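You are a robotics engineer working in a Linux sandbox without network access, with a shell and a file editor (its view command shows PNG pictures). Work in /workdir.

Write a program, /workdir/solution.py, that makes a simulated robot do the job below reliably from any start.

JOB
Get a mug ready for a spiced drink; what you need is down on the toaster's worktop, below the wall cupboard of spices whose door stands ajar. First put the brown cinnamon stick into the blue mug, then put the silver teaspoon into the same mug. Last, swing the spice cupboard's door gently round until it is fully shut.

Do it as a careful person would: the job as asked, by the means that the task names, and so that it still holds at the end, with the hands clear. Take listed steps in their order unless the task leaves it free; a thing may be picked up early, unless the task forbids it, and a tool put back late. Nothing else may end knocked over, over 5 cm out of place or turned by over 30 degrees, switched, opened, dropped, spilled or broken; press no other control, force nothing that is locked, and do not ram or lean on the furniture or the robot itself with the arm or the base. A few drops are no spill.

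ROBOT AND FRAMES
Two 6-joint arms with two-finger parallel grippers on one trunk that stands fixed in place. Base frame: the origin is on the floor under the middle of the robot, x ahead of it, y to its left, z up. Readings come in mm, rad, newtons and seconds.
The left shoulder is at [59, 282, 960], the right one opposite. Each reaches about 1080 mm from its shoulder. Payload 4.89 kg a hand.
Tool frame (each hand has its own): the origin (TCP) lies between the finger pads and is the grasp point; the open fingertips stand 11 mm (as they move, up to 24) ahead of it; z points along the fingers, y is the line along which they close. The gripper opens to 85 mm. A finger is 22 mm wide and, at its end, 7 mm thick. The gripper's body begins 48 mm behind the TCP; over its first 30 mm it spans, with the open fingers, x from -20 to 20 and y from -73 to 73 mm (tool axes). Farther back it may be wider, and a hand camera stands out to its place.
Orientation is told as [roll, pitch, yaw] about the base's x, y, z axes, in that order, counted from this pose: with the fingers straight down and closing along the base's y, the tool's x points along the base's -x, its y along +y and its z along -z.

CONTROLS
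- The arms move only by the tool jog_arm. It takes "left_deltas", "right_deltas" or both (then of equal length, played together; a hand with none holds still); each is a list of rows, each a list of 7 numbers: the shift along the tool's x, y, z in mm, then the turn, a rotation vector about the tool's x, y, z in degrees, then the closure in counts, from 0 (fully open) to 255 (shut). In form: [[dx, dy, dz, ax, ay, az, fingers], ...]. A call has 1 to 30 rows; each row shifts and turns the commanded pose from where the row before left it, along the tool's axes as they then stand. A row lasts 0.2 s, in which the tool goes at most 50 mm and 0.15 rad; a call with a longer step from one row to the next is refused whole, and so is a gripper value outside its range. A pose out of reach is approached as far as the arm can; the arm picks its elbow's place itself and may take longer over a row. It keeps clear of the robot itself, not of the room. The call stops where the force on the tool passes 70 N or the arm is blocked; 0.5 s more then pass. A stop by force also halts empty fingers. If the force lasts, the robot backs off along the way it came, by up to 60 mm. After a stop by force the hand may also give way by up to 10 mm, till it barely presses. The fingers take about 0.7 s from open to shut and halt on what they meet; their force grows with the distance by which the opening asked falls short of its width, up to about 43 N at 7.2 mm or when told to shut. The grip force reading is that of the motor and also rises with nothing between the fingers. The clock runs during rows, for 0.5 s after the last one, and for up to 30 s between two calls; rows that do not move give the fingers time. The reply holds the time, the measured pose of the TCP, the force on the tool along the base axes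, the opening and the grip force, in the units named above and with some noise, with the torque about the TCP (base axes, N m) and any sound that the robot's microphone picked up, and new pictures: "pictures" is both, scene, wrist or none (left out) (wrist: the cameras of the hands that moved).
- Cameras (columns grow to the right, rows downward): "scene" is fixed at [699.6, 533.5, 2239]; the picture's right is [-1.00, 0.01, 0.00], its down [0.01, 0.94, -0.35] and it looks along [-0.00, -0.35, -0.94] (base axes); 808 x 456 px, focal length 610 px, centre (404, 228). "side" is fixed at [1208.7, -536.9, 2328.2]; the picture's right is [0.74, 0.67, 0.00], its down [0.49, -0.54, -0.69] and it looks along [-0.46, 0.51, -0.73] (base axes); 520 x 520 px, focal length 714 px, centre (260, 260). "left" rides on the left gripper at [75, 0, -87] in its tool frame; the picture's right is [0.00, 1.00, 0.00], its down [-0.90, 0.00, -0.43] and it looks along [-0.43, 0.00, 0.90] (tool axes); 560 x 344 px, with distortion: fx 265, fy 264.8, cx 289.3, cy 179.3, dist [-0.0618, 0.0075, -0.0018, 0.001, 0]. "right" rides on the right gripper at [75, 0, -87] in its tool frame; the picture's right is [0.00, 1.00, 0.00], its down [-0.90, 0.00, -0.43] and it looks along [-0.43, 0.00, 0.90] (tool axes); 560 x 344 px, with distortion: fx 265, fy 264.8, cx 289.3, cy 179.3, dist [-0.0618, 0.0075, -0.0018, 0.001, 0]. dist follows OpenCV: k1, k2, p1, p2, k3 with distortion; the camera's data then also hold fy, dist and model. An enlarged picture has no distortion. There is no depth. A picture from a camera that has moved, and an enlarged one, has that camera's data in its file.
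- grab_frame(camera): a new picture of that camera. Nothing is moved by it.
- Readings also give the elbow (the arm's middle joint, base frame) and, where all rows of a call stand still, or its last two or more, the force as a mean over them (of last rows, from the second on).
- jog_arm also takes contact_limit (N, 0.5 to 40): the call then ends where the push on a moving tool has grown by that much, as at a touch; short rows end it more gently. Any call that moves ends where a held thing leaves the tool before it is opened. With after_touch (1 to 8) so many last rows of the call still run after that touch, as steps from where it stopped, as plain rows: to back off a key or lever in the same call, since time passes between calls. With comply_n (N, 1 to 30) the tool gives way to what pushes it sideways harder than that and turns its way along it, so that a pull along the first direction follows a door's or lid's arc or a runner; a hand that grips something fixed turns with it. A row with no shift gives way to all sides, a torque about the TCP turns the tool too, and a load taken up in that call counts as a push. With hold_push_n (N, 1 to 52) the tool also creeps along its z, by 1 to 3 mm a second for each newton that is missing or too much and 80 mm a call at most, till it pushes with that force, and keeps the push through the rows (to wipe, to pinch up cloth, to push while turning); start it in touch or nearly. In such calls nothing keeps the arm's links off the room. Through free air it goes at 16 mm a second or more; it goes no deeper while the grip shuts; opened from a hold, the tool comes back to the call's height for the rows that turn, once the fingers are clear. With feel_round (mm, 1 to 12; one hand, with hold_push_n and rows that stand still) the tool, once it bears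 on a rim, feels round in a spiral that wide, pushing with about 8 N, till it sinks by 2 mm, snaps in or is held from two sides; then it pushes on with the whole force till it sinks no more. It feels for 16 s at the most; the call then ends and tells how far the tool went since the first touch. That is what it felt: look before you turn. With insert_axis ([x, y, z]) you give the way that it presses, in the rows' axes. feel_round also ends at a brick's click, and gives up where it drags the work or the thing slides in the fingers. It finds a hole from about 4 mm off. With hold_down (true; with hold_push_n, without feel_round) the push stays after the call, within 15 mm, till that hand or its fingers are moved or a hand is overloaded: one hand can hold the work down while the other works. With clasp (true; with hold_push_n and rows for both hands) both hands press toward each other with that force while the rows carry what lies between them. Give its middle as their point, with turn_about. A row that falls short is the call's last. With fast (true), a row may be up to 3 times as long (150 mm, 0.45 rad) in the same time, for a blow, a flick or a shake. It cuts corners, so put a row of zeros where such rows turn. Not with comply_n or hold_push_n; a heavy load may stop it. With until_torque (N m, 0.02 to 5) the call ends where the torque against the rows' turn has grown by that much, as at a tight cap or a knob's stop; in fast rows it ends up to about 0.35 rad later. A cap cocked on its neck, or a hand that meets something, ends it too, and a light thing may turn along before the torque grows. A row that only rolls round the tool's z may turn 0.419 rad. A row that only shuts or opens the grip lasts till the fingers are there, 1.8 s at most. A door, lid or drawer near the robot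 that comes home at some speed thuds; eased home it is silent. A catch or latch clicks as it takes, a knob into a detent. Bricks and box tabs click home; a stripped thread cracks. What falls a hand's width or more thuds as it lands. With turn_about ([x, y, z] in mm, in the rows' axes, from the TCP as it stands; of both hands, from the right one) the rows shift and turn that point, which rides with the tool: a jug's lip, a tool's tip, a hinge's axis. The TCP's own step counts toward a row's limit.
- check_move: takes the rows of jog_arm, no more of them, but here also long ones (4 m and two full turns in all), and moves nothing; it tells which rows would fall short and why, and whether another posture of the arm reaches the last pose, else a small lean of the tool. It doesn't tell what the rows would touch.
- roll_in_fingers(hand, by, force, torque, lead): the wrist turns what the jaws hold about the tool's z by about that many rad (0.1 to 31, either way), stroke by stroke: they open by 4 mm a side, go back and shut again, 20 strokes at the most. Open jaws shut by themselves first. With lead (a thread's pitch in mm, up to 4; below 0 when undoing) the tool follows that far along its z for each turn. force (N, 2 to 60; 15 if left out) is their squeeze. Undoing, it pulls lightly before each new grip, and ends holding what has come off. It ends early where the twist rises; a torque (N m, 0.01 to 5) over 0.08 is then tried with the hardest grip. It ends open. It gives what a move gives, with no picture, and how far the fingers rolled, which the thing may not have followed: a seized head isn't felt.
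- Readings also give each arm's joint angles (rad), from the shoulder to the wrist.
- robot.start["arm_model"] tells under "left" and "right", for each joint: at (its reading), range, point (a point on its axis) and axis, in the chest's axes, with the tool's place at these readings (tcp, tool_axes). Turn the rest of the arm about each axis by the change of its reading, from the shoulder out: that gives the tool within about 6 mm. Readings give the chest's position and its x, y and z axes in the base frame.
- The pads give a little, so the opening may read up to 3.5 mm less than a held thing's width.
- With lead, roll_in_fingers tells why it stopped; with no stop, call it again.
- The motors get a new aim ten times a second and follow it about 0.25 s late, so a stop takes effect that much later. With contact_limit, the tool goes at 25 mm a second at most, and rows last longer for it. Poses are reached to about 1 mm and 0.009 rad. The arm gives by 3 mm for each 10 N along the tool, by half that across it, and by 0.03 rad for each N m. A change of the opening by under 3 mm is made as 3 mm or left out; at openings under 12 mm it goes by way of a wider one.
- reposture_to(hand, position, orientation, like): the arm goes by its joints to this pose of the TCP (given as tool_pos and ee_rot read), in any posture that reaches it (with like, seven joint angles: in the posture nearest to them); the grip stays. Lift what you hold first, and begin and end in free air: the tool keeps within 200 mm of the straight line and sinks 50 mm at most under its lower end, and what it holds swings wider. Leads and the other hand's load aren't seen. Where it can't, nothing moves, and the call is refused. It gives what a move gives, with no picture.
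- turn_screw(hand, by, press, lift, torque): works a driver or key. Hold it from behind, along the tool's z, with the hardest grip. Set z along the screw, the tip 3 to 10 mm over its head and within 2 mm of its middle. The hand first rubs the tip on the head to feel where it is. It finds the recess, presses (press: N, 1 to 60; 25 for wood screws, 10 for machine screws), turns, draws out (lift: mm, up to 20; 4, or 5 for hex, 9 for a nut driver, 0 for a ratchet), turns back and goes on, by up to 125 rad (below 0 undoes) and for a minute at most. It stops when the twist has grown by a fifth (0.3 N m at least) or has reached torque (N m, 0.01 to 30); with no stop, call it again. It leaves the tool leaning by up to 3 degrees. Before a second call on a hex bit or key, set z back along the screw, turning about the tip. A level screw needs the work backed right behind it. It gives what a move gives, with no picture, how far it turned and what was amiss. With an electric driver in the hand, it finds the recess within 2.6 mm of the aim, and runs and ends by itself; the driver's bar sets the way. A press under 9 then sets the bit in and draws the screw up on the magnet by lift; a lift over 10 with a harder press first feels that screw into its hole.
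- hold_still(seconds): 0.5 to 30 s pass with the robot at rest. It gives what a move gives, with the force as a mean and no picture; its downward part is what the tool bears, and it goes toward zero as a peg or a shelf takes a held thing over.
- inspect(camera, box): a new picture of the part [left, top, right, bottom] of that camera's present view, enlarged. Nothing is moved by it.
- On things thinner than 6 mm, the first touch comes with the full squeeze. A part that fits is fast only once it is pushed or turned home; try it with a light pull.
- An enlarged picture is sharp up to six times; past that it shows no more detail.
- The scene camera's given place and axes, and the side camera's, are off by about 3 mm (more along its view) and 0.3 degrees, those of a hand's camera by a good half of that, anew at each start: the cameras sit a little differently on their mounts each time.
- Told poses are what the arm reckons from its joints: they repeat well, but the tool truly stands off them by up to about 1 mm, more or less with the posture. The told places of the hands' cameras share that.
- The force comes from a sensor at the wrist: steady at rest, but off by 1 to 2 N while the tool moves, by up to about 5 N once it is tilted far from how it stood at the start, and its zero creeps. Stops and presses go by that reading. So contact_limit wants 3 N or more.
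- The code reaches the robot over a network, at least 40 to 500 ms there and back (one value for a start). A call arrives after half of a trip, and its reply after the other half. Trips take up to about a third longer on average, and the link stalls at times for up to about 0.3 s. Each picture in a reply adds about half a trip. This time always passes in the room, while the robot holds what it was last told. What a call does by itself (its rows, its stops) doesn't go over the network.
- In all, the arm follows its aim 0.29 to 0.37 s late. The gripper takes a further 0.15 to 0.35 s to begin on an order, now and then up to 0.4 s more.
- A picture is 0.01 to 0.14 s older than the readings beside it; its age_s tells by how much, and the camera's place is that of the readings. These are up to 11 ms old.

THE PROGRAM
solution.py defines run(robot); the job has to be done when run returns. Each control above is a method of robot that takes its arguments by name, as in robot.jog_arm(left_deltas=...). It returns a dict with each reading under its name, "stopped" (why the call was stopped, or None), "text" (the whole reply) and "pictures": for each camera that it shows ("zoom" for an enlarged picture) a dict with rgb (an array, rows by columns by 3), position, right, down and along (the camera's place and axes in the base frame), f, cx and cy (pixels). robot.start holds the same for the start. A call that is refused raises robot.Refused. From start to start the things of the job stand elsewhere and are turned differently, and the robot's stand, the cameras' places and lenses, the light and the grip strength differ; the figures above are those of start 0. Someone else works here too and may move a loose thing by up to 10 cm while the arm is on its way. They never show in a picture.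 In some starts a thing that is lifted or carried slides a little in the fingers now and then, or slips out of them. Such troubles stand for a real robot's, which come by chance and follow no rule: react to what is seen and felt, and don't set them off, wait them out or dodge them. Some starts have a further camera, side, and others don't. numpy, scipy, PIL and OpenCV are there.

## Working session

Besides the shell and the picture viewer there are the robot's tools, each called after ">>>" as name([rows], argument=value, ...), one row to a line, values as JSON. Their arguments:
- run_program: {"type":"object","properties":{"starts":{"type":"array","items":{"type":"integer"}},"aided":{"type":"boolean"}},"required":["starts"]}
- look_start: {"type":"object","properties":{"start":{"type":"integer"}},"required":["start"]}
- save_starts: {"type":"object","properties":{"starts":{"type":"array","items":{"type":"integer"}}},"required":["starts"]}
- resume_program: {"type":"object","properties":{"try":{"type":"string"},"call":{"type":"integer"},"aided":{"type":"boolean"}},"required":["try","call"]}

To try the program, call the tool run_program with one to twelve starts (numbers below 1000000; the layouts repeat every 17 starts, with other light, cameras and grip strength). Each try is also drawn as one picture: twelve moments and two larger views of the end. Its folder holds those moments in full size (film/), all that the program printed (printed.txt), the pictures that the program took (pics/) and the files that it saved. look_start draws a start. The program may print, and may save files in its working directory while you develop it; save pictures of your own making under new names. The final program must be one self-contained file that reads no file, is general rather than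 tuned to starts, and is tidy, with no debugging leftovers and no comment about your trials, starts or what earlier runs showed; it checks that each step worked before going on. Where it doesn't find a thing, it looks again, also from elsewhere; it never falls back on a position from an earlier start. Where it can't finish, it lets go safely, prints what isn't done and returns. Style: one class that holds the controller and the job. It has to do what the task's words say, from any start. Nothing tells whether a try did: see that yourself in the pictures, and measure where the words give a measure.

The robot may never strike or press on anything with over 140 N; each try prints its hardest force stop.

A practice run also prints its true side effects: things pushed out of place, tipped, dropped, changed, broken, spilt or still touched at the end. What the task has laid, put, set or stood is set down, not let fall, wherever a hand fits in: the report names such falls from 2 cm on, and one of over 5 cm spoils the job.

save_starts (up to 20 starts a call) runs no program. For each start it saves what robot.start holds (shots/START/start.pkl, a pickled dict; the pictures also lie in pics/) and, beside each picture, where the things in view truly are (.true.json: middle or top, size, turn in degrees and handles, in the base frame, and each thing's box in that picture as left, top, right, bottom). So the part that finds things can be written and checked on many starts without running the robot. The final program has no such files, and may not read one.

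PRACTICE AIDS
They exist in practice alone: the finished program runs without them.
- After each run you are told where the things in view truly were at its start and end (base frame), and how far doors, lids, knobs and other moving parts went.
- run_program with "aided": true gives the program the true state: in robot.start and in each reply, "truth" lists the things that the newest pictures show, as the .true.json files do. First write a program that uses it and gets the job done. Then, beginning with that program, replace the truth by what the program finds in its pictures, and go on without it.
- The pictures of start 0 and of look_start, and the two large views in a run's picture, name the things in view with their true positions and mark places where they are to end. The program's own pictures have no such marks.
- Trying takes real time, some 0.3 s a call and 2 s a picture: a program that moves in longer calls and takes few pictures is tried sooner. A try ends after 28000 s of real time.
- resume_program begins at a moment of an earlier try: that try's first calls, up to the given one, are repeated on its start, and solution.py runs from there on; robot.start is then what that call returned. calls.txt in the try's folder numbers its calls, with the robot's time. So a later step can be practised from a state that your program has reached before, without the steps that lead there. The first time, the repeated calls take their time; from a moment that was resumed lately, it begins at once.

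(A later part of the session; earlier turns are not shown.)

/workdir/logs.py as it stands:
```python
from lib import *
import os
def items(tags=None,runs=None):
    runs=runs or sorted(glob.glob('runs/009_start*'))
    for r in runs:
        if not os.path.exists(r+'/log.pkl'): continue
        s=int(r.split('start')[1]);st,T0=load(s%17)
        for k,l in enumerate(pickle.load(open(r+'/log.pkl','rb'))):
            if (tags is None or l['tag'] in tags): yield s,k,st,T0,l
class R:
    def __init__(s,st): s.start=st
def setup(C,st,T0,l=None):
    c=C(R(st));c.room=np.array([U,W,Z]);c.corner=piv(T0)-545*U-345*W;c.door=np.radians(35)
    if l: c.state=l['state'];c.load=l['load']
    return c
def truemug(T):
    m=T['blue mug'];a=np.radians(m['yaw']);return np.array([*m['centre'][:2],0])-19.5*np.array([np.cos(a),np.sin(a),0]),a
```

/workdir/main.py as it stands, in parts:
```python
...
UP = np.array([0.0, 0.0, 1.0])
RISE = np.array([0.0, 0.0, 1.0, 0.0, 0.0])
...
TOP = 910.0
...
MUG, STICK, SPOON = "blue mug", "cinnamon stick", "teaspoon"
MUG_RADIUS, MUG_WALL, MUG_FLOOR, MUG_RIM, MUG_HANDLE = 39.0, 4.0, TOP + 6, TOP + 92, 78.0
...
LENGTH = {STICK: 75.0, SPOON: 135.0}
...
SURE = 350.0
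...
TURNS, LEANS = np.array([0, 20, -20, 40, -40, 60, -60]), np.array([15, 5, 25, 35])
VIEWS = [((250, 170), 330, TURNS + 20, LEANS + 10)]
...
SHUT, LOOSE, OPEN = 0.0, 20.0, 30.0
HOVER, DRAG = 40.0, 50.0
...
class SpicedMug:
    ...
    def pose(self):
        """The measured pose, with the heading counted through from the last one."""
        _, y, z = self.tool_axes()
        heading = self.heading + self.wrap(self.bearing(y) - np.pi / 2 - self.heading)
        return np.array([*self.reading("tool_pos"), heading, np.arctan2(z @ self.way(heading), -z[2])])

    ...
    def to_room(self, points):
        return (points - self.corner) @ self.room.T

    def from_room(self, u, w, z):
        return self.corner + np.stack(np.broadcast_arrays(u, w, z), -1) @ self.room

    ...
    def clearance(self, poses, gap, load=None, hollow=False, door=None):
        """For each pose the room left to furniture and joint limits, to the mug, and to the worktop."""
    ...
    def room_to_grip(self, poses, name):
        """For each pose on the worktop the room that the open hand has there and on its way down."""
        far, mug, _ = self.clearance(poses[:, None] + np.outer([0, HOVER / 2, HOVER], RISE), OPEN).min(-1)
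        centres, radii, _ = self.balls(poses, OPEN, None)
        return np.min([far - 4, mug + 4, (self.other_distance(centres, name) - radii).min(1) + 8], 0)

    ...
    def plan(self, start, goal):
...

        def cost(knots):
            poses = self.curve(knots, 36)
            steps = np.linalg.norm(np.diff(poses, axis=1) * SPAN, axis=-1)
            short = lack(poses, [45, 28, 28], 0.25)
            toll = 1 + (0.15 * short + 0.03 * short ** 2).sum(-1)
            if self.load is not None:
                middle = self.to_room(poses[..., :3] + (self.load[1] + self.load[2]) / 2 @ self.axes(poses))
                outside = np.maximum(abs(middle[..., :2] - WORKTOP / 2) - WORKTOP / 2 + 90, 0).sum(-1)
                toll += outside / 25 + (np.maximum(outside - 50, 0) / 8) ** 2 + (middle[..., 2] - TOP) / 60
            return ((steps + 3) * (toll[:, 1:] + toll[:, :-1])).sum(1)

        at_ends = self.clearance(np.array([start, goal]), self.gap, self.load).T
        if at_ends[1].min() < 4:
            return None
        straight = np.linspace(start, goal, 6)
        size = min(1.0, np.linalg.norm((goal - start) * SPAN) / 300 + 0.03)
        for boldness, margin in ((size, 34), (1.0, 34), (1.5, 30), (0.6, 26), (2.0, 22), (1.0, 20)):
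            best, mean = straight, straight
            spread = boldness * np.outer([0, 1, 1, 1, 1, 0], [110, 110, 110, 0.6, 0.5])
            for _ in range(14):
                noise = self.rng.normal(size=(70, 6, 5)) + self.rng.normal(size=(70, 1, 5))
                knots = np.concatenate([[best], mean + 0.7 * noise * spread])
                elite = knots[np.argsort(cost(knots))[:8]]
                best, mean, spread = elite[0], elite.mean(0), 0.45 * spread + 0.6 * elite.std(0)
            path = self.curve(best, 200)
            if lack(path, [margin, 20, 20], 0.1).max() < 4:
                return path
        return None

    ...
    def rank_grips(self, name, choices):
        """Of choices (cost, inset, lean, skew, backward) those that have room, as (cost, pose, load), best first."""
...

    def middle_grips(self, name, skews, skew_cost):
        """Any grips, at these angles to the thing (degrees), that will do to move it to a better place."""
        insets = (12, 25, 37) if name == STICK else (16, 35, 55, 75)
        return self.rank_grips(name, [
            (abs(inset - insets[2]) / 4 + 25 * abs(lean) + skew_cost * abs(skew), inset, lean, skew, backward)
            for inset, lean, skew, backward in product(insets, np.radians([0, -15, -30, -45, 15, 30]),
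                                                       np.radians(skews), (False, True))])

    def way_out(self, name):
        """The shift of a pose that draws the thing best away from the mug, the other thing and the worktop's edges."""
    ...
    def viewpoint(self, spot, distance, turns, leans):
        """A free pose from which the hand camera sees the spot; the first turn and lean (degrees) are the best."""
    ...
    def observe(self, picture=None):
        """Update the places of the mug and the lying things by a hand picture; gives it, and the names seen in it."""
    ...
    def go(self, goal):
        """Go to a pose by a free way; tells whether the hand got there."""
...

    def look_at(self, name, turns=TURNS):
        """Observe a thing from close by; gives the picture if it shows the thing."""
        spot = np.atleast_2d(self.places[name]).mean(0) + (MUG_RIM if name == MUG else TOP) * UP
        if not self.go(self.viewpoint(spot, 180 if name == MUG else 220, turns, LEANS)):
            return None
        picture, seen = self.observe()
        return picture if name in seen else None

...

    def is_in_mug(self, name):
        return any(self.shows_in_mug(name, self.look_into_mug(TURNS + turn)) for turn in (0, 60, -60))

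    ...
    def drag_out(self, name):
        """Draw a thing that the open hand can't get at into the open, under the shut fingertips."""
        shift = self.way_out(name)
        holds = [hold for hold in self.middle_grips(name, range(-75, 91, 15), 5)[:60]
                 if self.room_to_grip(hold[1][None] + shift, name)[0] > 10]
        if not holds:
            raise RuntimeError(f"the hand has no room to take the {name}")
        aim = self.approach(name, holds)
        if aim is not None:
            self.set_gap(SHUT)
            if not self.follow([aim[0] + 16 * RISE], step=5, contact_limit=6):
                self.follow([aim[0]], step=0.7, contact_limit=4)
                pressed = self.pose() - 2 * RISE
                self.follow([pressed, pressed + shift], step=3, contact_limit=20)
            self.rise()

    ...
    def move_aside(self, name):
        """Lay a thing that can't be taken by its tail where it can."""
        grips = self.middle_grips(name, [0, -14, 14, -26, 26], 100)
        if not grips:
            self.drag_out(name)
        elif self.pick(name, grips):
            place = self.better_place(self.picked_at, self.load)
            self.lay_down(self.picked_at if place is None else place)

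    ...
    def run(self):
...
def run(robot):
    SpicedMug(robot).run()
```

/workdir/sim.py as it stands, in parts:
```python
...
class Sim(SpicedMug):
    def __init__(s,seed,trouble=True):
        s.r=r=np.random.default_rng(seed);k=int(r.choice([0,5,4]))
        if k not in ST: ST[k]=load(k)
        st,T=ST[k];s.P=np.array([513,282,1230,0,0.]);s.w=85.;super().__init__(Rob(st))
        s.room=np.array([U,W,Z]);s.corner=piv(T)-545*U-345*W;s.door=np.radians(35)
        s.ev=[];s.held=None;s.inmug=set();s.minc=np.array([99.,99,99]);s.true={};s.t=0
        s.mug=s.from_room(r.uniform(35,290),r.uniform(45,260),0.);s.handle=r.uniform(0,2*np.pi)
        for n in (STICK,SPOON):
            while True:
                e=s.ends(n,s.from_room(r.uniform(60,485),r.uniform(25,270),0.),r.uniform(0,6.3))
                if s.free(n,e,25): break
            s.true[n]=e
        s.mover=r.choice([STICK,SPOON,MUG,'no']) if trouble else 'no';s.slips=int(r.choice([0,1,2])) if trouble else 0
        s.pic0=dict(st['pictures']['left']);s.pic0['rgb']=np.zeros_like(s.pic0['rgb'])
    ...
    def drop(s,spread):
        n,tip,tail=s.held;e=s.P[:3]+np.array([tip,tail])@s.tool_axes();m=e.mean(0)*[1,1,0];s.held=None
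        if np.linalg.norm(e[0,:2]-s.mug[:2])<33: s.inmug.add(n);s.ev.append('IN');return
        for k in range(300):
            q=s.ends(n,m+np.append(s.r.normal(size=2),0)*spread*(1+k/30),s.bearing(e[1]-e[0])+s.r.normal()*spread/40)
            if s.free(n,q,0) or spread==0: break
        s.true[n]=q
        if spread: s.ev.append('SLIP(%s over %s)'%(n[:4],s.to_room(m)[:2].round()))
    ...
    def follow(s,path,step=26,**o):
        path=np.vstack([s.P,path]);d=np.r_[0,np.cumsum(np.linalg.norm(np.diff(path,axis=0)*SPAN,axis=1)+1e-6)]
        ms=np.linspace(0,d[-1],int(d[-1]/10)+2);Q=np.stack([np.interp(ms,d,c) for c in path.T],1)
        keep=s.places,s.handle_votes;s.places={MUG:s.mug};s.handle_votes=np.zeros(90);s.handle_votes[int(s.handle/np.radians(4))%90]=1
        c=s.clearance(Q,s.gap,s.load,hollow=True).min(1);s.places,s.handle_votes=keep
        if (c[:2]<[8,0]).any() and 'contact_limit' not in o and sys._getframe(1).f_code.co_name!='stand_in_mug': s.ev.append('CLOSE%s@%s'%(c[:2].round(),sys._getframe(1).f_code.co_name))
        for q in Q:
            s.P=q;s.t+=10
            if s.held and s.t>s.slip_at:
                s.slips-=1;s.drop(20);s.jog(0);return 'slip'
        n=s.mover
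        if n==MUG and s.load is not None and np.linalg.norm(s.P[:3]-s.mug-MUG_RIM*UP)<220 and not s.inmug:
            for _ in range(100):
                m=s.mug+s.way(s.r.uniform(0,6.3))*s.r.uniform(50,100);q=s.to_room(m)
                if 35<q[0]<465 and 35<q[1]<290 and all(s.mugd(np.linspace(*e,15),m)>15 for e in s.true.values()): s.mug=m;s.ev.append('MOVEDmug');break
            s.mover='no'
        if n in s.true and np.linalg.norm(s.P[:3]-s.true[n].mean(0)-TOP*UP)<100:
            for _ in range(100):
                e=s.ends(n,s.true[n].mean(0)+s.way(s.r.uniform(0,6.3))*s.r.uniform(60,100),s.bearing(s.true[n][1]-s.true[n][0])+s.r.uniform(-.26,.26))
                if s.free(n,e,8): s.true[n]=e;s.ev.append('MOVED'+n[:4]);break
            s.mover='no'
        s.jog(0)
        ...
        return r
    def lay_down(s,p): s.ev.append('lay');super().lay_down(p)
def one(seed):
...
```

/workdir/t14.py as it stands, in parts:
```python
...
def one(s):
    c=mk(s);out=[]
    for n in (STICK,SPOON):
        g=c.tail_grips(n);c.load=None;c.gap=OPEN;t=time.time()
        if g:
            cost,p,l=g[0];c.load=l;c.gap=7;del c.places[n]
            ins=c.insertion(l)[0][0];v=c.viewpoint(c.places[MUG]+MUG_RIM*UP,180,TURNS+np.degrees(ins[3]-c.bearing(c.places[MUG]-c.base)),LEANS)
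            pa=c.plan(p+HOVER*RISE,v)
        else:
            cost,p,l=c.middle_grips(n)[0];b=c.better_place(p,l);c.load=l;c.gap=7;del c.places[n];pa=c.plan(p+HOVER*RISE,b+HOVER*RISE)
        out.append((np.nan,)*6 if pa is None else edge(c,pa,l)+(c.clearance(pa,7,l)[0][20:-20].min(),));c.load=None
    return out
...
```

>>> run_program(starts=[15,6], aided=true)

```text
start 15: the program ran to its end; ended at 278 s after 88 calls; force stops 0; side effects: none; picture: runs/017_start15/film.png
truly, at the start (base frame, mm): cinnamon stick middle [815.0, 209.0, 914.0], turned -50.0 degrees; tea mug top [764.0, 422.0, 916.0], turned 133.0 degrees; teaspoon middle [693.0, 245.0, 913.0], turned -104.0 degrees; spice cupboard door middle [855.0, 260.0, 1673.0], turned to 35.0 degrees (shut 0.0, open 100.0); blue mug middle [752.0, 436.0, 956.0], turned 133.0 degrees; cooker front right burner knob middle [435.0, 389.0, 818.0], turned to 0.0 degrees (shut 0.0, open 170.0)
truly, at the end (base frame, mm): cinnamon stick middle [773.0, 419.0, 949.0], turned -180.0 degrees; teaspoon middle [775.0, 423.0, 973.0], turned 2.0 degrees; spice cupboard door middle [933.0, 397.0, 1673.0], turned to -0.0 degrees (shut 0.0, open 100.0); ginger jar middle [1033.0, 395.0, 1365.0], turned -32.0 degrees; chilli jar middle [1127.0, 333.0, 1365.0], turned -40.0 degrees; blue mug middle [752.0, 436.0, 956.0], turned 133.0 degrees; toaster lever middle [982.0, 439.0, 1036.0], slid to -0.0 (shut 0.0, open 76.0)
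truly, parts that move: spice cupboard door turns from 0 (shut) to 100 (open) degrees: 35 at the start, -0 to 35 on the way, -0 at the end; cooker front right burner knob turns from 0 (shut) to 170 (open) degrees: 0 at the start, 0 to 0 on the way, 0 at the end; toaster lever slides from 0 (shut) to 76 (open) mm: -0 at the start, -0 to -0 on the way, -0 at the end; dishwasher program dial turns from 0 (shut) to 240 (open) degrees: 0 at the start, 0 to 0 on the way, 0 at the end; dishwasher power button slides from 0 (shut) to 2 (open) mm: -0 at the start, -0 to -0 on the way, -0 at the end; dishwasher start button slides from 0 (shut) to 2 (open) mm: -0 at the start, -0 to -0 on the way, -0 at the end; cooker back right burner knob turns from 0 (shut) to 170 (open) degrees: -0 at the start, -0 to -0 on the way, -0 at the end; cooker back left burner knob turns from 0 (shut) to 170 (open) degrees: -0 at the start, -0 to -0 on the way, -0 at the end
obs 17 t 277.6 picks 2

start 6: the program ran to its end; ended at 254 s after 88 calls; force stops 0; side effects: none; picture: runs/017_start6/film.png
truly, at the start (base frame, mm): cinnamon stick middle [727.0, 315.0, 914.0], turned -55.0 degrees; tea mug top [681.0, 452.0, 916.0], turned 27.0 degrees; teaspoon middle [777.0, 160.0, 913.0], turned -150.0 degrees; spice cupboard door middle [855.0, 260.0, 1673.0], turned to 35.0 degrees (shut 0.0, open 100.0); blue mug middle [698.0, 460.0, 956.0], turned 27.0 degrees; cooker front right burner knob middle [435.0, 389.0, 818.0], turned to 0.0 degrees (shut 0.0, open 170.0)
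truly, at the end (base frame, mm): cinnamon stick middle [690.0, 453.0, 949.0], turned 2.0 degrees; teaspoon middle [692.0, 450.0, 973.0], turned -2.0 degrees; spice cupboard door middle [933.0, 397.0, 1673.0], turned to -0.0 degrees (shut 0.0, open 100.0); toaster lever middle [982.0, 439.0, 1036.0], slid to -0.0 (shut 0.0, open 76.0); blue mug middle [698.0, 460.0, 956.0], turned 27.0 degrees
truly, parts that move: spice cupboard door turns from 0 (shut) to 100 (open) degrees: 35 at the start, -0 to 35 on the way, -0 at the end; cooker front right burner knob turns from 0 (shut) to 170 (open) degrees: 0 at the start, 0 to 0 on the way, 0 at the end; dishwasher program dial turns from 0 (shut) to 240 (open) degrees: 0 at the start, 0 to 0 on the way, 0 at the end; dishwasher power button slides from 0 (shut) to 2 (open) mm: -0 at the start, -0 to -0 on the way, -0 at the end; cooker back right burner knob turns from 0 (shut) to 170 (open) degrees: -0 at the start, -0 to -0 on the way, -0 at the end; toaster lever slides from 0 (shut) to 76 (open) mm: -0 at the start, -0 to -0 on the way, -0 at the end; dishwasher start button slides from 0 (shut) to 2 (open) mm: -0 at the start, -0 to -0 on the way, -0 at the end; cooker back left burner knob turns from 0 (shut) to 170 (open) degrees: -0 at the start, -0 to -0 on the way, -0 at the end
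obs 20 t 254.1 picks 2
```

```bash
cd /workdir && python3 rep.py 017; for s in 15 6; do echo == $s; grep -E "DRAG|CHANGED.*91[34].0\]|OBS.*approach" runs/017_start$s/dev.txt | cut -c1-130; done;  grep -A18 "DRAG" runs/017_start6/dev.txt | cut -c1-130 | sed -n '8,19p;68,80p'
```

```text
017_start6 s s P:cinn[-58 -50] r26 in:T s s P:teas[-151 -20] r57 NOPLAN s in:T door:35.7 click door:None | held 3,1
017_start15 s s P:cinn[146 -34] r14 in:T s s P:teas[-107 -20] r44 in:T door:35.7 click door:None | held 1,1
== 15
DRAG cinnamon stick [-34.  37.  -0.]
  OBS3 approach  | blue 0.11 v0.4   | cinn 0.94 v1.0 SEEN e-0.6,-0.4,0 | teas 0.22 v0.0  
   CHANGED cinnamon stick [815.0, 209.0, 914.0] -50.0 -> [782.0, 245.0, 914.0] -50.0 0
DRAG cinnamon stick [38. 33.  0.]
  OBS5 approach  | blue 0.11 v0.4   | cinn 0.94 v1.0 SEEN e-0.1,0.1,-0 | teas 0.77 v1.0 SEEN e-0.6,0.9,-1
   CHANGED cinnamon stick [781.0, 245.0, 914.0] -50.0 -> [818.0, 276.0, 914.0] -50.0 0
  OBS7 approach  | blue 0.07 v0.4   | cinn 0.95 v1.0 SEEN e1.6,1.0,0 | teas 0.25 v0.3  
DRAG teaspoon [13. 48. -0.]
  OBS10 approach  | blue 0.10 v0.4   | teas 0.66 v0.8 SEEN e-1.1,1.2,-1
   CHANGED teaspoon [693.0, 245.0, 913.0] -104.0 -> [704.0, 291.0, 913.0] -104.0 1
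DRAG teaspoon [ 48. -14.   0.]
  OBS12 approach  | blue 0.10 v0.4   | teas 0.66 v0.9 SEEN e-1.3,0.9,-1
   CHANGED teaspoon [704.0, 292.0, 913.0] -104.0 -> [754.0, 279.0, 913.0] -104.0 1
  OBS14 approach  | blue 0.07 v0.5   | teas 0.58 v1.0 SEEN e-1.7,3.0,-1
== 6
DRAG cinnamon stick [ 29. -41.   0.]
   CHANGED cinnamon stick [727.0, 315.0, 914.0] -55.0 -> [779.0, 379.0, 914.0] -59.0 0
  OBS3 approach  | blue 0.09 v0.4   | cinn 0.86 v0.9 SEEN e-2.5,1.6,1 | teas 0.34 v0.6  e-134.4,-281.1,-26
DRAG cinnamon stick [-42. -27.  -0.]
  OBS4 approach  | blue 0.14 v0.2   | cinn 0.82 v0.8 SEEN e-2.2,0.7,0 | teas 0.39 v0.4  e-12.3,-28.6,-30
   CHANGED cinnamon stick [779.0, 379.0, 914.0] -59.0 -> [738.0, 353.0, 914.0] -59.0 0
  OBS6 approach  | blue 0.30 v0.6   | cinn 0.94 v1.0 SEEN e-2.5,2.2,1 | teas 0.40 v0.9  e-156.0,-356.0,64
DRAG teaspoon [44. 24. -0.]
  OBS9 approach  | blue 0.10 v0.4   | teas 0.54 v1.0 SEEN e-3.9,-0.7,-2
   CHANGED teaspoon [777.0, 161.0, 913.0] -150.0 -> [819.0, 184.0, 913.0] -150.0 1
DRAG teaspoon [-25.  43.  -0.]
  OBS12 approach  | blue 0.10 v0.5   | teas 0.60 v1.0 SEEN e-3.5,0.3,-3
   CHANGED teaspoon [819.0, 185.0, 913.0] -150.0 -> [796.0, 229.0, 913.0] -150.0 1
  OBS15 approach  | blue 0.09 v0.5   | teas 0.61 v1.0 SEEN e-2.1,1.2,-0
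     F [ 0.7 -0.3  0.1]
  OBS4 approach  | blue 0.14 v0.2   | cinn 0.82 v0.8 SEEN e-2.2,0.7,0 | teas 0.39 v0.4  e-12.3,-28.6,-30
t21 jog 1 [779. 382. 974.] [ 1. -0.] w 30.0 0.0   
     F [ 0.6  0.  -0.4]
t23 jog 4 [779. 382. 974.] [ 1. -0.] w 0.0 32.6   
     F [ 0.6 -0.2 -0.6]
t24 jog 5 [779. 381. 950.] [1. 0.] w 0.0 32.1   
     F [ 0.7 -0.2 -0.5]
t29 jog 23 [779. 380. 942.] [1. 0.] w 0.0 29.9 row 18 (left hand): the force on the tool changed by as much as   
     F [ 0.4 -0.2  0.5]
   CHANGED cinnamon stick [779.0, 379.0, 914.0] -59.0 -> [738.0, 353.0, 914.0] -59.0 0
t33 jog 18 [737. 354. 942.] [1. 0.] w 0.0 29.5   
```

```bash
cd /workdir && python3 - <<'E'
s=open('sim.py').read()
s=s.replace("    def lay_down(s,p):","""    def drag_out(s,n):
        s.ev.append('DRAG');s.dragging=n;super().drag_out(n)
    def lay_down(s,p):""")
s=s.replace("        for q in Q:\n","        if step==3: s.true[s.dragging]=s.true[s.dragging]+(path[-1]-path[1])[:3];s.ev.append('dragged')\n        for q in Q:\n")
s=s.replace("s.P=q;s.t+=10","s.P=q;s.t+=10")
s=s.replace("if (c[:2]<[8,0]).any()","if (c[:2]<[8,0]).any()")
s=s.replace("s.mover=r.choice([STICK,SPOON,MUG,'no'])","s.mover=r.choice([STICK,SPOON,STICK,SPOON,MUG,'no'])")
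s=s.replace("        for k in range(300):","        if min(s.to_room(m)[:2])<0 or s.to_room(m)[0]>498: s.ev.append('OFFTOP')\n        for k in range(300):")
open('sim.py','w').write(s)
E
cat > simrep.sh <<'E'
f=$1; echo "n $(wc -l < $f) ok $(grep -c ' ok ' $f) drag $(grep -c DRAG $f) offtop $(grep -c OFFTOP $f) slips $(grep -o SLIP $f | wc -l)"; grep -o "NOPLAN:[a-z_<>]*" $f | sort | uniq -c; grep -o "CLOSE\[[^]]*\]@[a-z_]*" $f | sed 's/o*$//' | tr '\n' ' ' | cut -c1-1500; echo; grep -v " ok " $f | sed 's/CLOSE\[[^]]*\]@[a-z_]*/C/g' | cut -c1-520
E
OMP_NUM_THREADS=1 OPENBLAS_NUM_THREADS=1 timeout 570 python3 sim.py 0 64 > sim2.txt 2>&1; bash simrep.sh sim2.txt
```

```text
n 64 ok 63 drag 3 offtop 0 slips 57
      8 NOPLAN:look_at
      1 NOPLAN:look_atooo
      5 NOPLAN:search
CLOSE[32. -9.]@g CLOSE[32. -3.]@g CLOSE[ 30. -14.]@g CLOSE[18. -9.]@g CLOSE[ 25. -15.]@g CLOSE[27. -7.]@g CLOSE[ 26. -12.]@g CLOSE[ 36. -10.]@g CLOSE[36. -8.]@g CLOSE[26. -1.]@rise CLOSE[27. -1.]@g CLOSE[38. -2.]@g CLOSE[69. -2.]@approach CLOSE[ 36. -11.]@touch_down CLOSE[ 40. -10.]@rise CLOSE[44. -2.]@g CLOSE[40. -9.]@g CLOSE[ 29. -14.]@g CLOSE[ 31. -15.]@g CLOSE[30. -1.]@g CLOSE[26. -9.]@g CLOSE[ 2. 64.]@rise CLOSE[25. -6.]@rise CLOSE[28. -6.]@g 

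12 FAIL 7s oo MOVEDteasooo GRIPcinno INo DRAG || : the hand has no room to take the teaspoon. mug [276.  86.] h110 teas [[347.0, 126.0], [229.0, 191.0]]
```

```bash
cd /workdir && grep CLOSE sim2.txt | grep -v MOVEDmug | cut -c1-250; grep -h NOPLAN sim2.txt | cut -c1-200 | head; cat > t18.py <<'E'
from sim import *
s=Sim(12);s.run();n=SPOON;s.gap=OPEN;sh=s.way_out(n);print(s.room@sh[:3])
h=s.middle_grips(n,range(-75,91,15),5);print(len(h))
for c,p,l in h[:60:6]: print(round(c),s.to_room(p[:3]).round(),np.degrees(p[3:]).round(),s.room_to_grip(np.array([p,p+sh]),n).round(),s.clearance(np.array([p,p+sh]),OPEN).round().tolist())
E
python3 t18.py
```

```text
8 ok 23s oooo GRIPcinn layooooo GRIPcinn NOPLAN:look_at CLOSE[32. -9.]@go SLIP(cinnover [ 41. 118.])oo DRAGo dragged MOVEDteasooo GRIPcinno INoo GRIPteaso INo DONE
17 ok 17s oooo GRIPcinn NOPLAN:look_at CLOSE[18. -9.]@go SLIP(cinnover [172.  71.])ooo GRIPcinno INoo GRIPteaso INo DONE
18 ok 22s ooooo MOVEDcinnoo GRIPcinn SLIP(cinnover [471. 248.])ooo GRIPcinn SLIP(cinnover [106. 230.])oo GRIPcinno INoo GRIPteas NOPLAN:look_at CLOSE[ 25. -15.]@goooo INo DONE
19 ok 22s ooo MOVEDcinnoo GRIPcinn SLIP(cinnover [145. 158.])oo GRIPcinno SLIP(cinnover [238.  48.])oo GRIPcinn NOPLAN:look_at CLOSE[27. -7.]@goooo INoo GRIPteaso INo DONE
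20 ok 20s oo MOVEDteasooo GRIPcinn SLIP(cinnover [234.  43.])oo GRIPcinn NOPLAN:look_at NOPLAN:search CLOSE[ 26. -12.]@goooooooo INoo GRIPteaso INo DONE
39 ok 14s oooo GRIPcinn SLIP(cinnover [ 87. 145.])oo GRIPcinn CLOSE[26. -1.]@rise CLOSE[27. -1.]@goo INo MOVEDteasoo GRIPteaso INo DONE
45 ok 20s ooooo GRIPcinn SLIP(cinnover [277. 216.])oo GRIPcinn NOPLAN:look_at CLOSE[ 29. -14.]@go SLIP(cinnover [40. 89.])ooo GRIPcinno INo MOVEDteasooo GRIPteaso INo DONE
58 ok 16s oo MOVEDteasoo GRIPcinno INoo GRIPteas CLOSE[ 2. 64.]@rise SLIP(teasover [205.  69.])ooo GRIPteas layooo GRIPteaso INo DONE
63 ok 14s oo MOVEDteasooo GRIPcinn SLIP(cinnover [228.  80.])oo GRIPcinn CLOSE[25. -6.]@rise CLOSE[28. -6.]@go SLIP(cinnover [ 90. 214.])oo GRIPcinno INoo GRIPteaso INo DONE
3 ok 27s ooo MOVEDcinnoo GRIPcinn NOPLAN:look_at NOPLAN:search NOPLAN:search NOPLAN:search NOPLAN:search SLIP(cinnover [ 30. 126.])ooooo GRIPcinno INoo GRIPteaso INo DONE
8 ok 23s oooo GRIPcinn layooooo GRIPcinn NOPLAN:look_at CLOSE[32. -9.]@go SLIP(cinnover [ 41. 118.])oo DRAGo dragged MOVEDteasooo GRIPcinno INoo GRIPteaso INo DONE
15 ok 23s ooooo GRIPcinn MOVEDmug CLOSE[32. -3.]@go SLIP(cinnover [412. 168.])oooo GRIPcinn SLIP(cinnover [403. 160.])ooo GRIPcinn NOPLAN:look_at CLOSE[ 30. -14.]@gooo INoo GRIPteaso INo DONE
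17 ok 17s oooo GRIPcinn NOPLAN:look_at CLOSE[18. -9.]@go SLIP(cinnover [172.  71.])ooo GRIPcinno INoo GRIPteaso INo DONE
18 ok 22s ooooo MOVEDcinnoo GRIPcinn SLIP(cinnover [471. 248.])ooo GRIPcinn SLIP(cinnover [106. 230.])oo GRIPcinno INoo GRIPteas NOPLAN:look_at CLOSE[ 25. -15.]@goooo INo DONE
19 ok 22s ooo MOVEDcinnoo GRIPcinn SLIP(cinnover [145. 158.])oo GRIPcinno SLIP(cinnover [238.  48.])oo GRIPcinn NOPLAN:look_at CLOSE[27. -7.]@goooo INoo GRIPteaso INo DONE
20 ok 20s oo MOVEDteasooo GRIPcinn SLIP(cinnover [234.  43.])oo GRIPcinn NOPLAN:look_at NOPLAN:search CLOSE[ 26. -12.]@goooooooo INoo GRIPteaso INo DONE
42 ok 21s oooooo GRIPcinn SLIP(cinnover [132. 121.])oooo GRIPcinn MOVEDmug CLOSE[40. -9.]@gooo INoo GRIPteas NOPLAN:look_atooo INo DONE
45 ok 20s ooooo GRIPcinn SLIP(cinnover [277. 216.])oo GRIPcinn NOPLAN:look_at CLOSE[ 29. -14.]@go SLIP(cinnover [40. 89.])ooo GRIPcinno INo MOVEDteasooo GRIPteaso INo DONE
Not done: put the teaspoon into the blue mug; shut the spice cupboard's door. Reason: the hand has no room to take the teaspoon.
[14.61858524 47.8152378   0.        ]
0
```

```bash
cd /workdir && python3 - <<'E'
s=open('main.py').read()
def rep(a,b):
    global s
    assert s.count(a)==1,(s.count(a),a)
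    s=s.replace(a,b)
rep('''                toll += outside / 25 + (np.maximum(outside - 50, 0) / 8) ** 2 + (middle[..., 2] - TOP) / 60
''','''                toll += outside / 25 + edge_toll * np.maximum(outside - 50, 0) ** 2 + (middle[..., 2] - TOP) / 60
''')
rep("        def cost(knots):\n","        def cost(knots, edge_toll):\n")
rep("np.argsort(cost(knots))","np.argsort(cost(knots, edge_toll))")
rep('''        for boldness, margin in ((size, 34), (1.0, 34), (1.5, 30), (0.6, 26), (2.0, 22), (1.0, 20)):
''','''        for boldness, margin, edge_toll in zip((size, 1, 1.5, 0.6, 1, 1.5, 0.6, 2, 1), (34, 30, 26, 24, 24, 26, 24, 22, 20),
                                               (0.015, 0.015, 0.01, 0.008, 0.004, 0.001, 0, 0, 0)):
''')
rep('''    def middle_grips(self, name, skews, skew_cost):
        """Any grips, at these angles to the thing (degrees), that will do to move it to a better place."""
        insets = (12, 25, 37) if name == STICK else (16, 35, 55, 75)
        return self.rank_grips(name, [
            (abs(inset - insets[2]) / 4 + 25 * abs(lean) + skew_cost * abs(skew), inset, lean, skew, backward)
            for inset, lean, skew, backward in product(insets, np.radians([0, -15, -30, -45, 15, 30]),
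                                                       np.radians(skews), (False, True))])
''','''    def any_grips(self, name, insets, skews):
        """Grips at these distances from the tail and angles to the thing (degrees); square on its middle is best."""
        return self.rank_grips(name, [
            (abs(inset - LENGTH[name] / 2) / 4 + 25 * abs(lean) + 100 * abs(skew), inset, lean, skew, backward)
            for inset, lean, skew, backward in product(insets, np.radians([0, -15, -30, -45, 15, 30, 45]),
                                                       np.radians(skews), (False, True))])
''')
rep('''        holds = [hold for hold in self.middle_grips(name, range(-75, 91, 15), 5)[:60]
                 if self.room_to_grip(hold[1][None] + shift, name)[0] > 10]
''','''        holds = self.any_grips(name, np.linspace(8, LENGTH[name] - 12, 5), range(-75, 91, 15))
        holds = [hold for hold in holds[:200] if self.room_to_grip(hold[1][None] + shift, name)[0] > 10]
''')
rep('''self.middle_grips(name, [0, -14, 14, -26, 26], 100)''','''self.any_grips(name, (12, 25, 37) if name == STICK else (16, 35, 55, 75), [0, -14, 14, -26, 26])''')
a=s.index('    def look_at(self');b=s.index('    def is_in_mug(self')
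s=s[:a]+'''    def go_close(self, name, turns=TURNS):
        """Bring the camera close over a thing; tells whether it got there."""
        spot = np.atleast_2d(self.places[name]).mean(0) + (MUG_RIM if name == MUG else TOP) * UP
        return self.go(self.viewpoint(spot, 180 if name == MUG else 220, turns, LEANS))

    def search(self, name):
        """Look over the worktop until the thing's place is known, and look closer if that is in doubt."""
        if MUG not in self.places:
            over_rim = self.clearance(self.pose(), self.gap, self.load)[1]
            self.go(self.pose() + max(20 - over_rim, 0) * RISE)
        for spot, *view in [(None,)] + VIEWS:
            if spot and self.go(self.viewpoint(self.from_room(*spot, TOP), *view)):
                self.observe()
            if name in self.places and self.doubt[name] > SURE and self.go_close(name):
                self.observe()
            if name in self.places:
                return True
        return False

    def look_into_mug(self, turns=TURNS):
        """A picture from right over the mug, which is followed if it has moved."""
        for offset in (0, 0, 30, -30, 60, -60):
            if MUG not in self.places and not self.search(MUG):
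                break
            aim = self.places[MUG]
            if self.go_close(MUG, turns + offset):
                picture, seen = self.observe()
                if MUG not in seen:
                    self.places.pop(MUG, None)
                elif np.linalg.norm(self.places[MUG] - aim) < 25:
                    return picture
        raise RuntimeError(f"the {MUG} can't be looked into")

'''+s[b:]
open('main.py','w').write(s)
E
sed -i 's/c.middle_grips(n)/c.any_grips(n,(12, 25, 37) if n == STICK else (16, 35, 55, 75), [0, -14, 14, -26, 26])/' mc.py t14.py
export OMP_NUM_THREADS=1 OPENBLAS_NUM_THREADS=1; python3 t14.py; (timeout 3000 python3 sim.py 0 240 > sim3.txt 2>&1; bash simrep.sh sim3.txt)
```

```text
len,near,out,min,height,time [[755.6   0.9   0.   50.3  92.8  39.2]
 [578.2   0.    0.   67.4  85.1  40.3]] noplan 0
Still running in the background as job /tmp/bash_jobs.1000/547c557356ca (pid 4783).
```

```bash
cd /workdir; ls /tmp/bash_jobs.1000/547c557356ca; bash simrep.sh sim3.txt
```

```text
pid
rc
stderr
stdout
waiter
n 240 ok 237 drag 13 offtop 1 slips 192
      1 NOPLAN:approach
      1 NOPLAN:approacho
      1 NOPLAN:go_close
      1 NOPLAN:go_closeo
CLOSE[ 1. 78.]@rise CLOSE[ 1. 78.]@touch_down CLOSE[  1. 112.]@rise CLOSE[ 36. -10.]@g CLOSE[36. -8.]@g CLOSE[26. -1.]@rise CLOSE[27. -1.]@g CLOSE[38. -2.]@g CLOSE[69. -2.]@approach CLOSE[ 36. -11.]@touch_down CLOSE[ 40. -10.]@rise CLOSE[44. -2.]@g CLOSE[36. -7.]@g CLOSE[30. -1.]@g CLOSE[-10.  15.]@rise CLOSE[26. -9.]@g CLOSE[ 2. 64.]@rise CLOSE[25. -6.]@rise CLOSE[28. -6.]@g CLOSE[ 44. -12.]@g CLOSE[ 39. -10.]@touch_down CLOSE[ 39. -13.]@rise CLOSE[ 39. -19.]@g CLOSE[ 40. -12.]@g CLOSE[18. -4.]@rise CLOSE[18. -4.]@g CLOSE[32. -7.]@g CLOSE[ 34. -15.]@g CLOSE[ 8. 44.]@rise CLOSE[ 43. -12.]@g CLOSE[27.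 -4.]@rise CLOSE[51. -4.]@g CLOSE[45. -7.]@g CLOSE[25. -6.]@rise CLOSE[34. -6.]@g CLOSE[ 44. -13.]@g CLOSE[ 36. -14.]@g CLOSE[27. -2.]@g 

3 FAIL 7s ooo MOVEDcinnoo GRIPcinn SLIP(cinnover [ 75. 190.])o DRAG || : the hand has no room to take the cinnamon stick. mug [ 95. 217.] h255 teas [[120.0, 94.0], [254.0, 110.0]] cinn [[52.0, 149.0], [35.0, 223.0]]
38 FAIL 7s oo MOVEDcinnooo GRIPcinn SLIP(cinnover [177. 140.])oo GRIPcinn SLIP(cinnover [ 55. 171.])o DRAG || : the hand has no room to take the cinnamon stick. mug [ 99. 200.] h273 teas [[323.0, 176.0], [219.0, 89.0]] cinn [[38.0, 198.0], [87.0, 142.0]]
123 FAIL 9s oooo GRIPcinn MOVEDmug C SLIP(cinnover [202.  67.])ooo GRIPcinno SLIP(cinnover [ 77. 137.])oo DRAG || : the hand has no room to take the cinnamon stick. mug [ 96. 149.] h111 teas [[214.0, 105.0], [342.0, 65.0]] cinn [[1.0, 107.0], [48.0, 164.0]]
```

```bash
cd /workdir && grep CLOSE sim3.txt | grep -v MOVEDmug | cut -c1-230; grep -c MOVEDmug sim3.txt;  grep MOVEDmug sim3.txt | grep -c CLOSE; awk '{print length}' main.py | sort -n | tail -3; awk 'length>120{print FILENAME": "FNR}' main.py
```

```text
11 ok 24s ooo MOVEDcinnooo GRIPcinn SLIP(cinnover [ 46. 100.])oooo GRIPcinn CLOSE[ 1. 78.]@rise lay CLOSE[ 1. 78.]@touch_downooo GRIPcinn CLOSE[  1. 112.]@rise SLIP(cinnover [ 68. 174.])ooo GRIPcinno INoo GRIPteas layoo GRIPteaso 
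39 ok 11s oooo GRIPcinn SLIP(cinnover [ 87. 145.])oo GRIPcinn CLOSE[26. -1.]@rise CLOSE[27. -1.]@goo INo MOVEDteasoo GRIPteaso INo DONE
58 ok 9s oo MOVEDteasoo GRIPcinno INoo GRIPteas CLOSE[ 2. 64.]@riseo INo DONE
63 ok 12s oo MOVEDteasooo GRIPcinn SLIP(cinnover [228.  80.])oo GRIPcinn CLOSE[25. -6.]@rise CLOSE[28. -6.]@go SLIP(cinnover [ 90. 214.])oo GRIPcinno INoo GRIPteaso INo DONE
100 ok 17s oooo GRIPcinn SLIP(cinnover [121. 251.])oo GRIPcinn layoo GRIPcinn SLIP(cinnover [131. 123.])oo GRIPcinn CLOSE[18. -4.]@rise CLOSE[18. -4.]@goo INoo GRIPteas layooo GRIPteaso INo DONE
135 ok 19s oooo GRIPcinn SLIP(cinnover [113.  63.])oooo GRIPcinn SLIP(cinnover [ 90. 134.])oooo GRIPcinn CLOSE[ 8. 44.]@riseo INo MOVEDteasooo GRIPteaso INo DONE
154 ok 27s ooooo GRIPcinn SLIP(cinnover [191.  47.])oo GRIPcinn CLOSE[27. -4.]@rise lay CLOSE[51. -4.]@gooo GRIPcinno INo DRAG MOVEDteaso DRAGo draggedooo GRIPteas layooo GRIPteaso INo DONE
43
17
120
121
124
main.py: 312
main.py: 825
```

```bash
cd /workdir && sed -n '305,322p;820,1010p' main.py
```

```text
            return ((steps + 3) * (toll[:, 1:] + toll[:, :-1])).sum(1)

        at_ends = self.clearance(np.array([start, goal]), self.gap, self.load).T
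        if at_ends[1].min() < 4:
            return None
        straight = np.linspace(start, goal, 6)
        size = min(1.0, np.linalg.norm((goal - start) * SPAN) / 300 + 0.03)
        for boldness, margin, edge_toll in zip((size, 1, 1.5, 0.6, 1, 1.5, 0.6, 2, 1), (34, 30, 26, 24, 24, 26, 24, 22, 20),
                                               (0.015, 0.015, 0.01, 0.008, 0.004, 0.001, 0, 0, 0)):
            best, mean = straight, straight
            spread = boldness * np.outer([0, 1, 1, 1, 1, 0], [110, 110, 110, 0.6, 0.5])
            for _ in range(14):
                noise = self.rng.normal(size=(70, 6, 5)) + self.rng.normal(size=(70, 1, 5))
                knots = np.concatenate([[best], mean + 0.7 * noise * spread])
                elite = knots[np.argsort(cost(knots, edge_toll))[:8]]
                best, mean, spread = elite[0], elite.mean(0), 0.45 * spread + 0.6 * elite.std(0)
            path = self.curve(best, 200)
            if lack(path, [margin, 20, 20], 0.1).max() < 4:

    def is_in_mug(self, name):
        return any(self.shows_in_mug(name, self.look_into_mug(TURNS + turn)) for turn in (0, 60, -60))

    def approach(self, name, grips):
        """Hover over the first of these grips that the arm can get to and aim anew; gives its pose and load, or None."""
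        ends = self.places[name]
        for _, pose, load in grips[:4]:
            if self.go(pose + HOVER * RISE):
                break
        else:
            self.places.pop(name)
            return None
        self.observe()
        found = self.places.get(name)
        if found is None or np.abs(found - ends).max() > 15:
            return None
        turn = self.wrap(self.bearing(found[1] - found[0]) - self.bearing(ends[1] - ends[0]))
        spin = Rotation.from_rotvec(turn * UP)
        pose = np.array([*found.mean(0) + spin.apply(pose[:3] - ends.mean(0)), pose[3] + turn, pose[4]])
        if MUG not in self.places or self.room_to_grip(pose[None], name)[0] < 6:
            return None
        del self.places[name]
        self.follow([pose + HOVER * RISE], step=8)
        return pose, load

    def pick(self, name, grips):
        """Take the thing with one of these grips; tells whether it is held."""
        aim = self.approach(name, grips)
        if aim is None:
            return False
        if self.touch_down(aim[0]):
            self.picked_at, self.load = aim
            self.set_gap(SQUEEZE[name])
            if self.load is None:
                self.set_gap(OPEN)
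            else:
                self.stood.discard(name)
        self.rise()
        return self.load is not None

    def drag_out(self, name):
        """Draw a thing that the open hand can't get at into the open, under the shut fingertips."""
        shift = self.way_out(name)
        holds = self.any_grips(name, np.linspace(8, LENGTH[name] - 12, 5), range(-75, 91, 15))
        holds = [hold for hold in holds[:200] if self.room_to_grip(hold[1][None] + shift, name)[0] > 10]
        if not holds:
            raise RuntimeError(f"the hand has no room to take the {name}")
        aim = self.approach(name, holds)
        if aim is not None:
            self.set_gap(SHUT)
            if not self.follow([aim[0] + 16 * RISE], step=5, contact_limit=6):
                self.follow([aim[0]], step=0.7, contact_limit=4)
                pressed = self.pose() - 2 * RISE
                self.follow([pressed, pressed + shift], step=3, contact_limit=20)
            self.rise()

    def lay_down(self, pose):
        """Lay the load on the worktop at this pose, or else right below, and take the hand off it."""
        arrived = any(self.go(pose + height * RISE) for height in (HOVER, 4 * HOVER))
        if self.load is not None:
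            self.touch_down(pose if arrived else self.pose() - (self.pose()[2] - TOP - TIP) * RISE)
            self.load = None
            self.set_gap(OPEN)
            self.rise()

    def move_aside(self, name):
        """Lay a thing that can't be taken by its tail where it can."""
        grips = self.any_grips(name, (12, 25, 37) if name == STICK else (16, 35, 55, 75), [0, -14, 14, -26, 26])
        if not grips:
            self.drag_out(name)
        elif self.pick(name, grips):
            place = self.better_place(self.picked_at, self.load)
            self.lay_down(self.picked_at if place is None else place)

    def come_over_mug(self):
        """Look at the mug once more and bring the load over it; gives the path down, or None."""
        heading = self.insertion(self.load)[0][0, 3]
        self.look_into_mug(TURNS + np.degrees(heading - self.bearing(self.places[MUG] - self.base)))
        if self.load is None:
            return None
        path, cost = self.insertion(self.load)
        return path if cost < 1e3 and self.go(path[0]) and self.load is not None else None

    def stand_in_mug(self):
        """Lower the load into the mug until its tip bears, let go and draw back."""
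        name, tip, _ = self.load
        for sideways in (0, 9, -9, 0):
            path = self.come_over_mug()
            if path is None:
                break
            path[:, :3] += np.outer(np.linspace(0, sideways, len(path)), self.axes(path[0])[1])
            if not self.follow(path[1:-1], step=4, contact_limit=4):
                self.follow([path[-1], path[-1] - 5 * RISE], step=1.2, contact_limit=3)
            pose = self.pose()
            if self.load is None or pose[2] + (tip @ self.axes(pose))[2] < MUG_FLOOR + 25:
                self.load = None
                self.stood.add(name)
                self.set_gap(LOOSE)
            self.follow(np.vstack([path[path[:, 2] > pose[2] + 3][::-1], path[:1]]), step=8)
            if self.load is None:
                break
        if self.load is not None:
            self.lay_down(self.picked_at)

    def put_in_mug(self, name):
        """Get one thing into the mug, starting afresh whenever it has been moved or has slipped."""
        for _ in range(15):
            self.gap = OPEN
            if MUG not in self.places or self.doubt[MUG] > SURE:
                self.look_into_mug()
            for thing in reversed(self.waiting):
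                self.search(thing)
            if name not in self.places:
                if name in self.stood or self.is_in_mug(name):
                    return
                raise RuntimeError(f"the {name} is not to be found")
            if MUG not in self.places:
                continue
            grips = self.tail_grips(name)
            if not grips:
                self.move_aside(name)
            elif self.pick(name, grips):
                self.stand_in_mug()
                self.gap = OPEN
                if name in self.stood and self.is_in_mug(name):
                    return
        raise RuntimeError(f"the {name} could not be held")

    def see_door(self):
        """The door's opening in a new scene picture, or None if no open door shows in it."""
        return self.find_door(self.robot.grab_frame(camera="scene")["pictures"]["scene"])

    def shut_door(self):
        """Push the door round with the fingertips until it is felt and seen to be home, and draw back."""
        self.gap = SHUT
        self.door = self.see_door() or self.door
        for force in (8, 16, 28, 40):
            hold = self.door_hold()
            if not self.go(self.at_door(self.door, 45, *hold)):
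                raise RuntimeError("the arm has no free way to the door")
            self.clicked = False
            arc = [self.at_door(angle, 0, *hold) for angle in np.linspace(self.door, np.radians(4), 12)]
            if not self.follow(arc, step=4, contact_limit=force):
                self.follow([self.at_door(0.0, -28, *hold)], step=1.5, contact_limit=force)
            short = (self.pose() - self.at_door(0.0, 0, *hold))[:3] @ self.door_axes(0.0)[1]
            felt = np.arcsin(np.clip(short / hold[0], 0, 1))
            self.follow([self.at_door(felt, 120, *hold)], step=15)
            seen = self.see_door()
            if abs(short) < 22 and (self.clicked or force > 8 and seen is None):
                return
            self.door = seen or max(felt, np.radians(4))
        raise RuntimeError("the door does not go home")

    def run(self):
        steps = [f"put the {name} into the {MUG}" for name in self.waiting] + ["shut the spice cupboard's door"]
        try:
            self.find_room()
            while self.waiting:
                self.put_in_mug(self.waiting[0])
                self.stood.add(self.waiting[0])
                self.places.pop(self.waiting.pop(0), None)
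                steps.pop(0)
            self.shut_door()
        except (RuntimeError, self.robot.Refused) as trouble:
            print(f"Not done: {'; '.join(steps)}. Reason: {trouble}.")
            if self.load is not None:
                self.lay_down(self.picked_at)


def run(robot):
    SpicedMug(robot).run()
```

```bash
cd /workdir && python3 - <<'E'
s=open('main.py').read()
def rep(a,b):
    global s
    assert s.count(a)==1,(s.count(a),a)
    s=s.replace(a,b)
rep('''        for boldness, margin, edge_toll in zip((size, 1, 1.5, 0.6, 1, 1.5, 0.6, 2, 1), (34, 30, 26, 24, 24, 26, 24, 22, 20),
                                               (0.015, 0.015, 0.01, 0.008, 0.004, 0.001, 0, 0, 0)):
''','''        for boldness, margin, edge_toll in zip((size, 1, 1.5, 0.6, 1, 1.5, 0.6, 2, 1),
                                               (34, 30, 26, 24, 24, 26, 24, 22, 20),
                                               (0.015, 0.015, 0.01, 0.008, 0.004, 0.001, 0, 0, 0)):
''')
rep('''"""Hover over the first of these grips that the arm can get to and aim anew; gives its pose and load, or None."""''',
'''"""Hover over the first grip that the arm can get to and aim anew; gives its pose and load, or None."""''')
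open('main.py','w').write(s)
E
cp main.py solution.py && python3 -c "import solution" && cat > res.py <<'E'
import sys,glob,os
for r in sorted(sum((glob.glob('runs/%s_start*'%a) for a in sys.argv[1:]),[])):
    print(r,os.listdir(r),repr(open(r+'/printed.txt').read()[:200]) if os.path.exists(r+'/printed.txt') else '')
E
```

```text
(no output)
```

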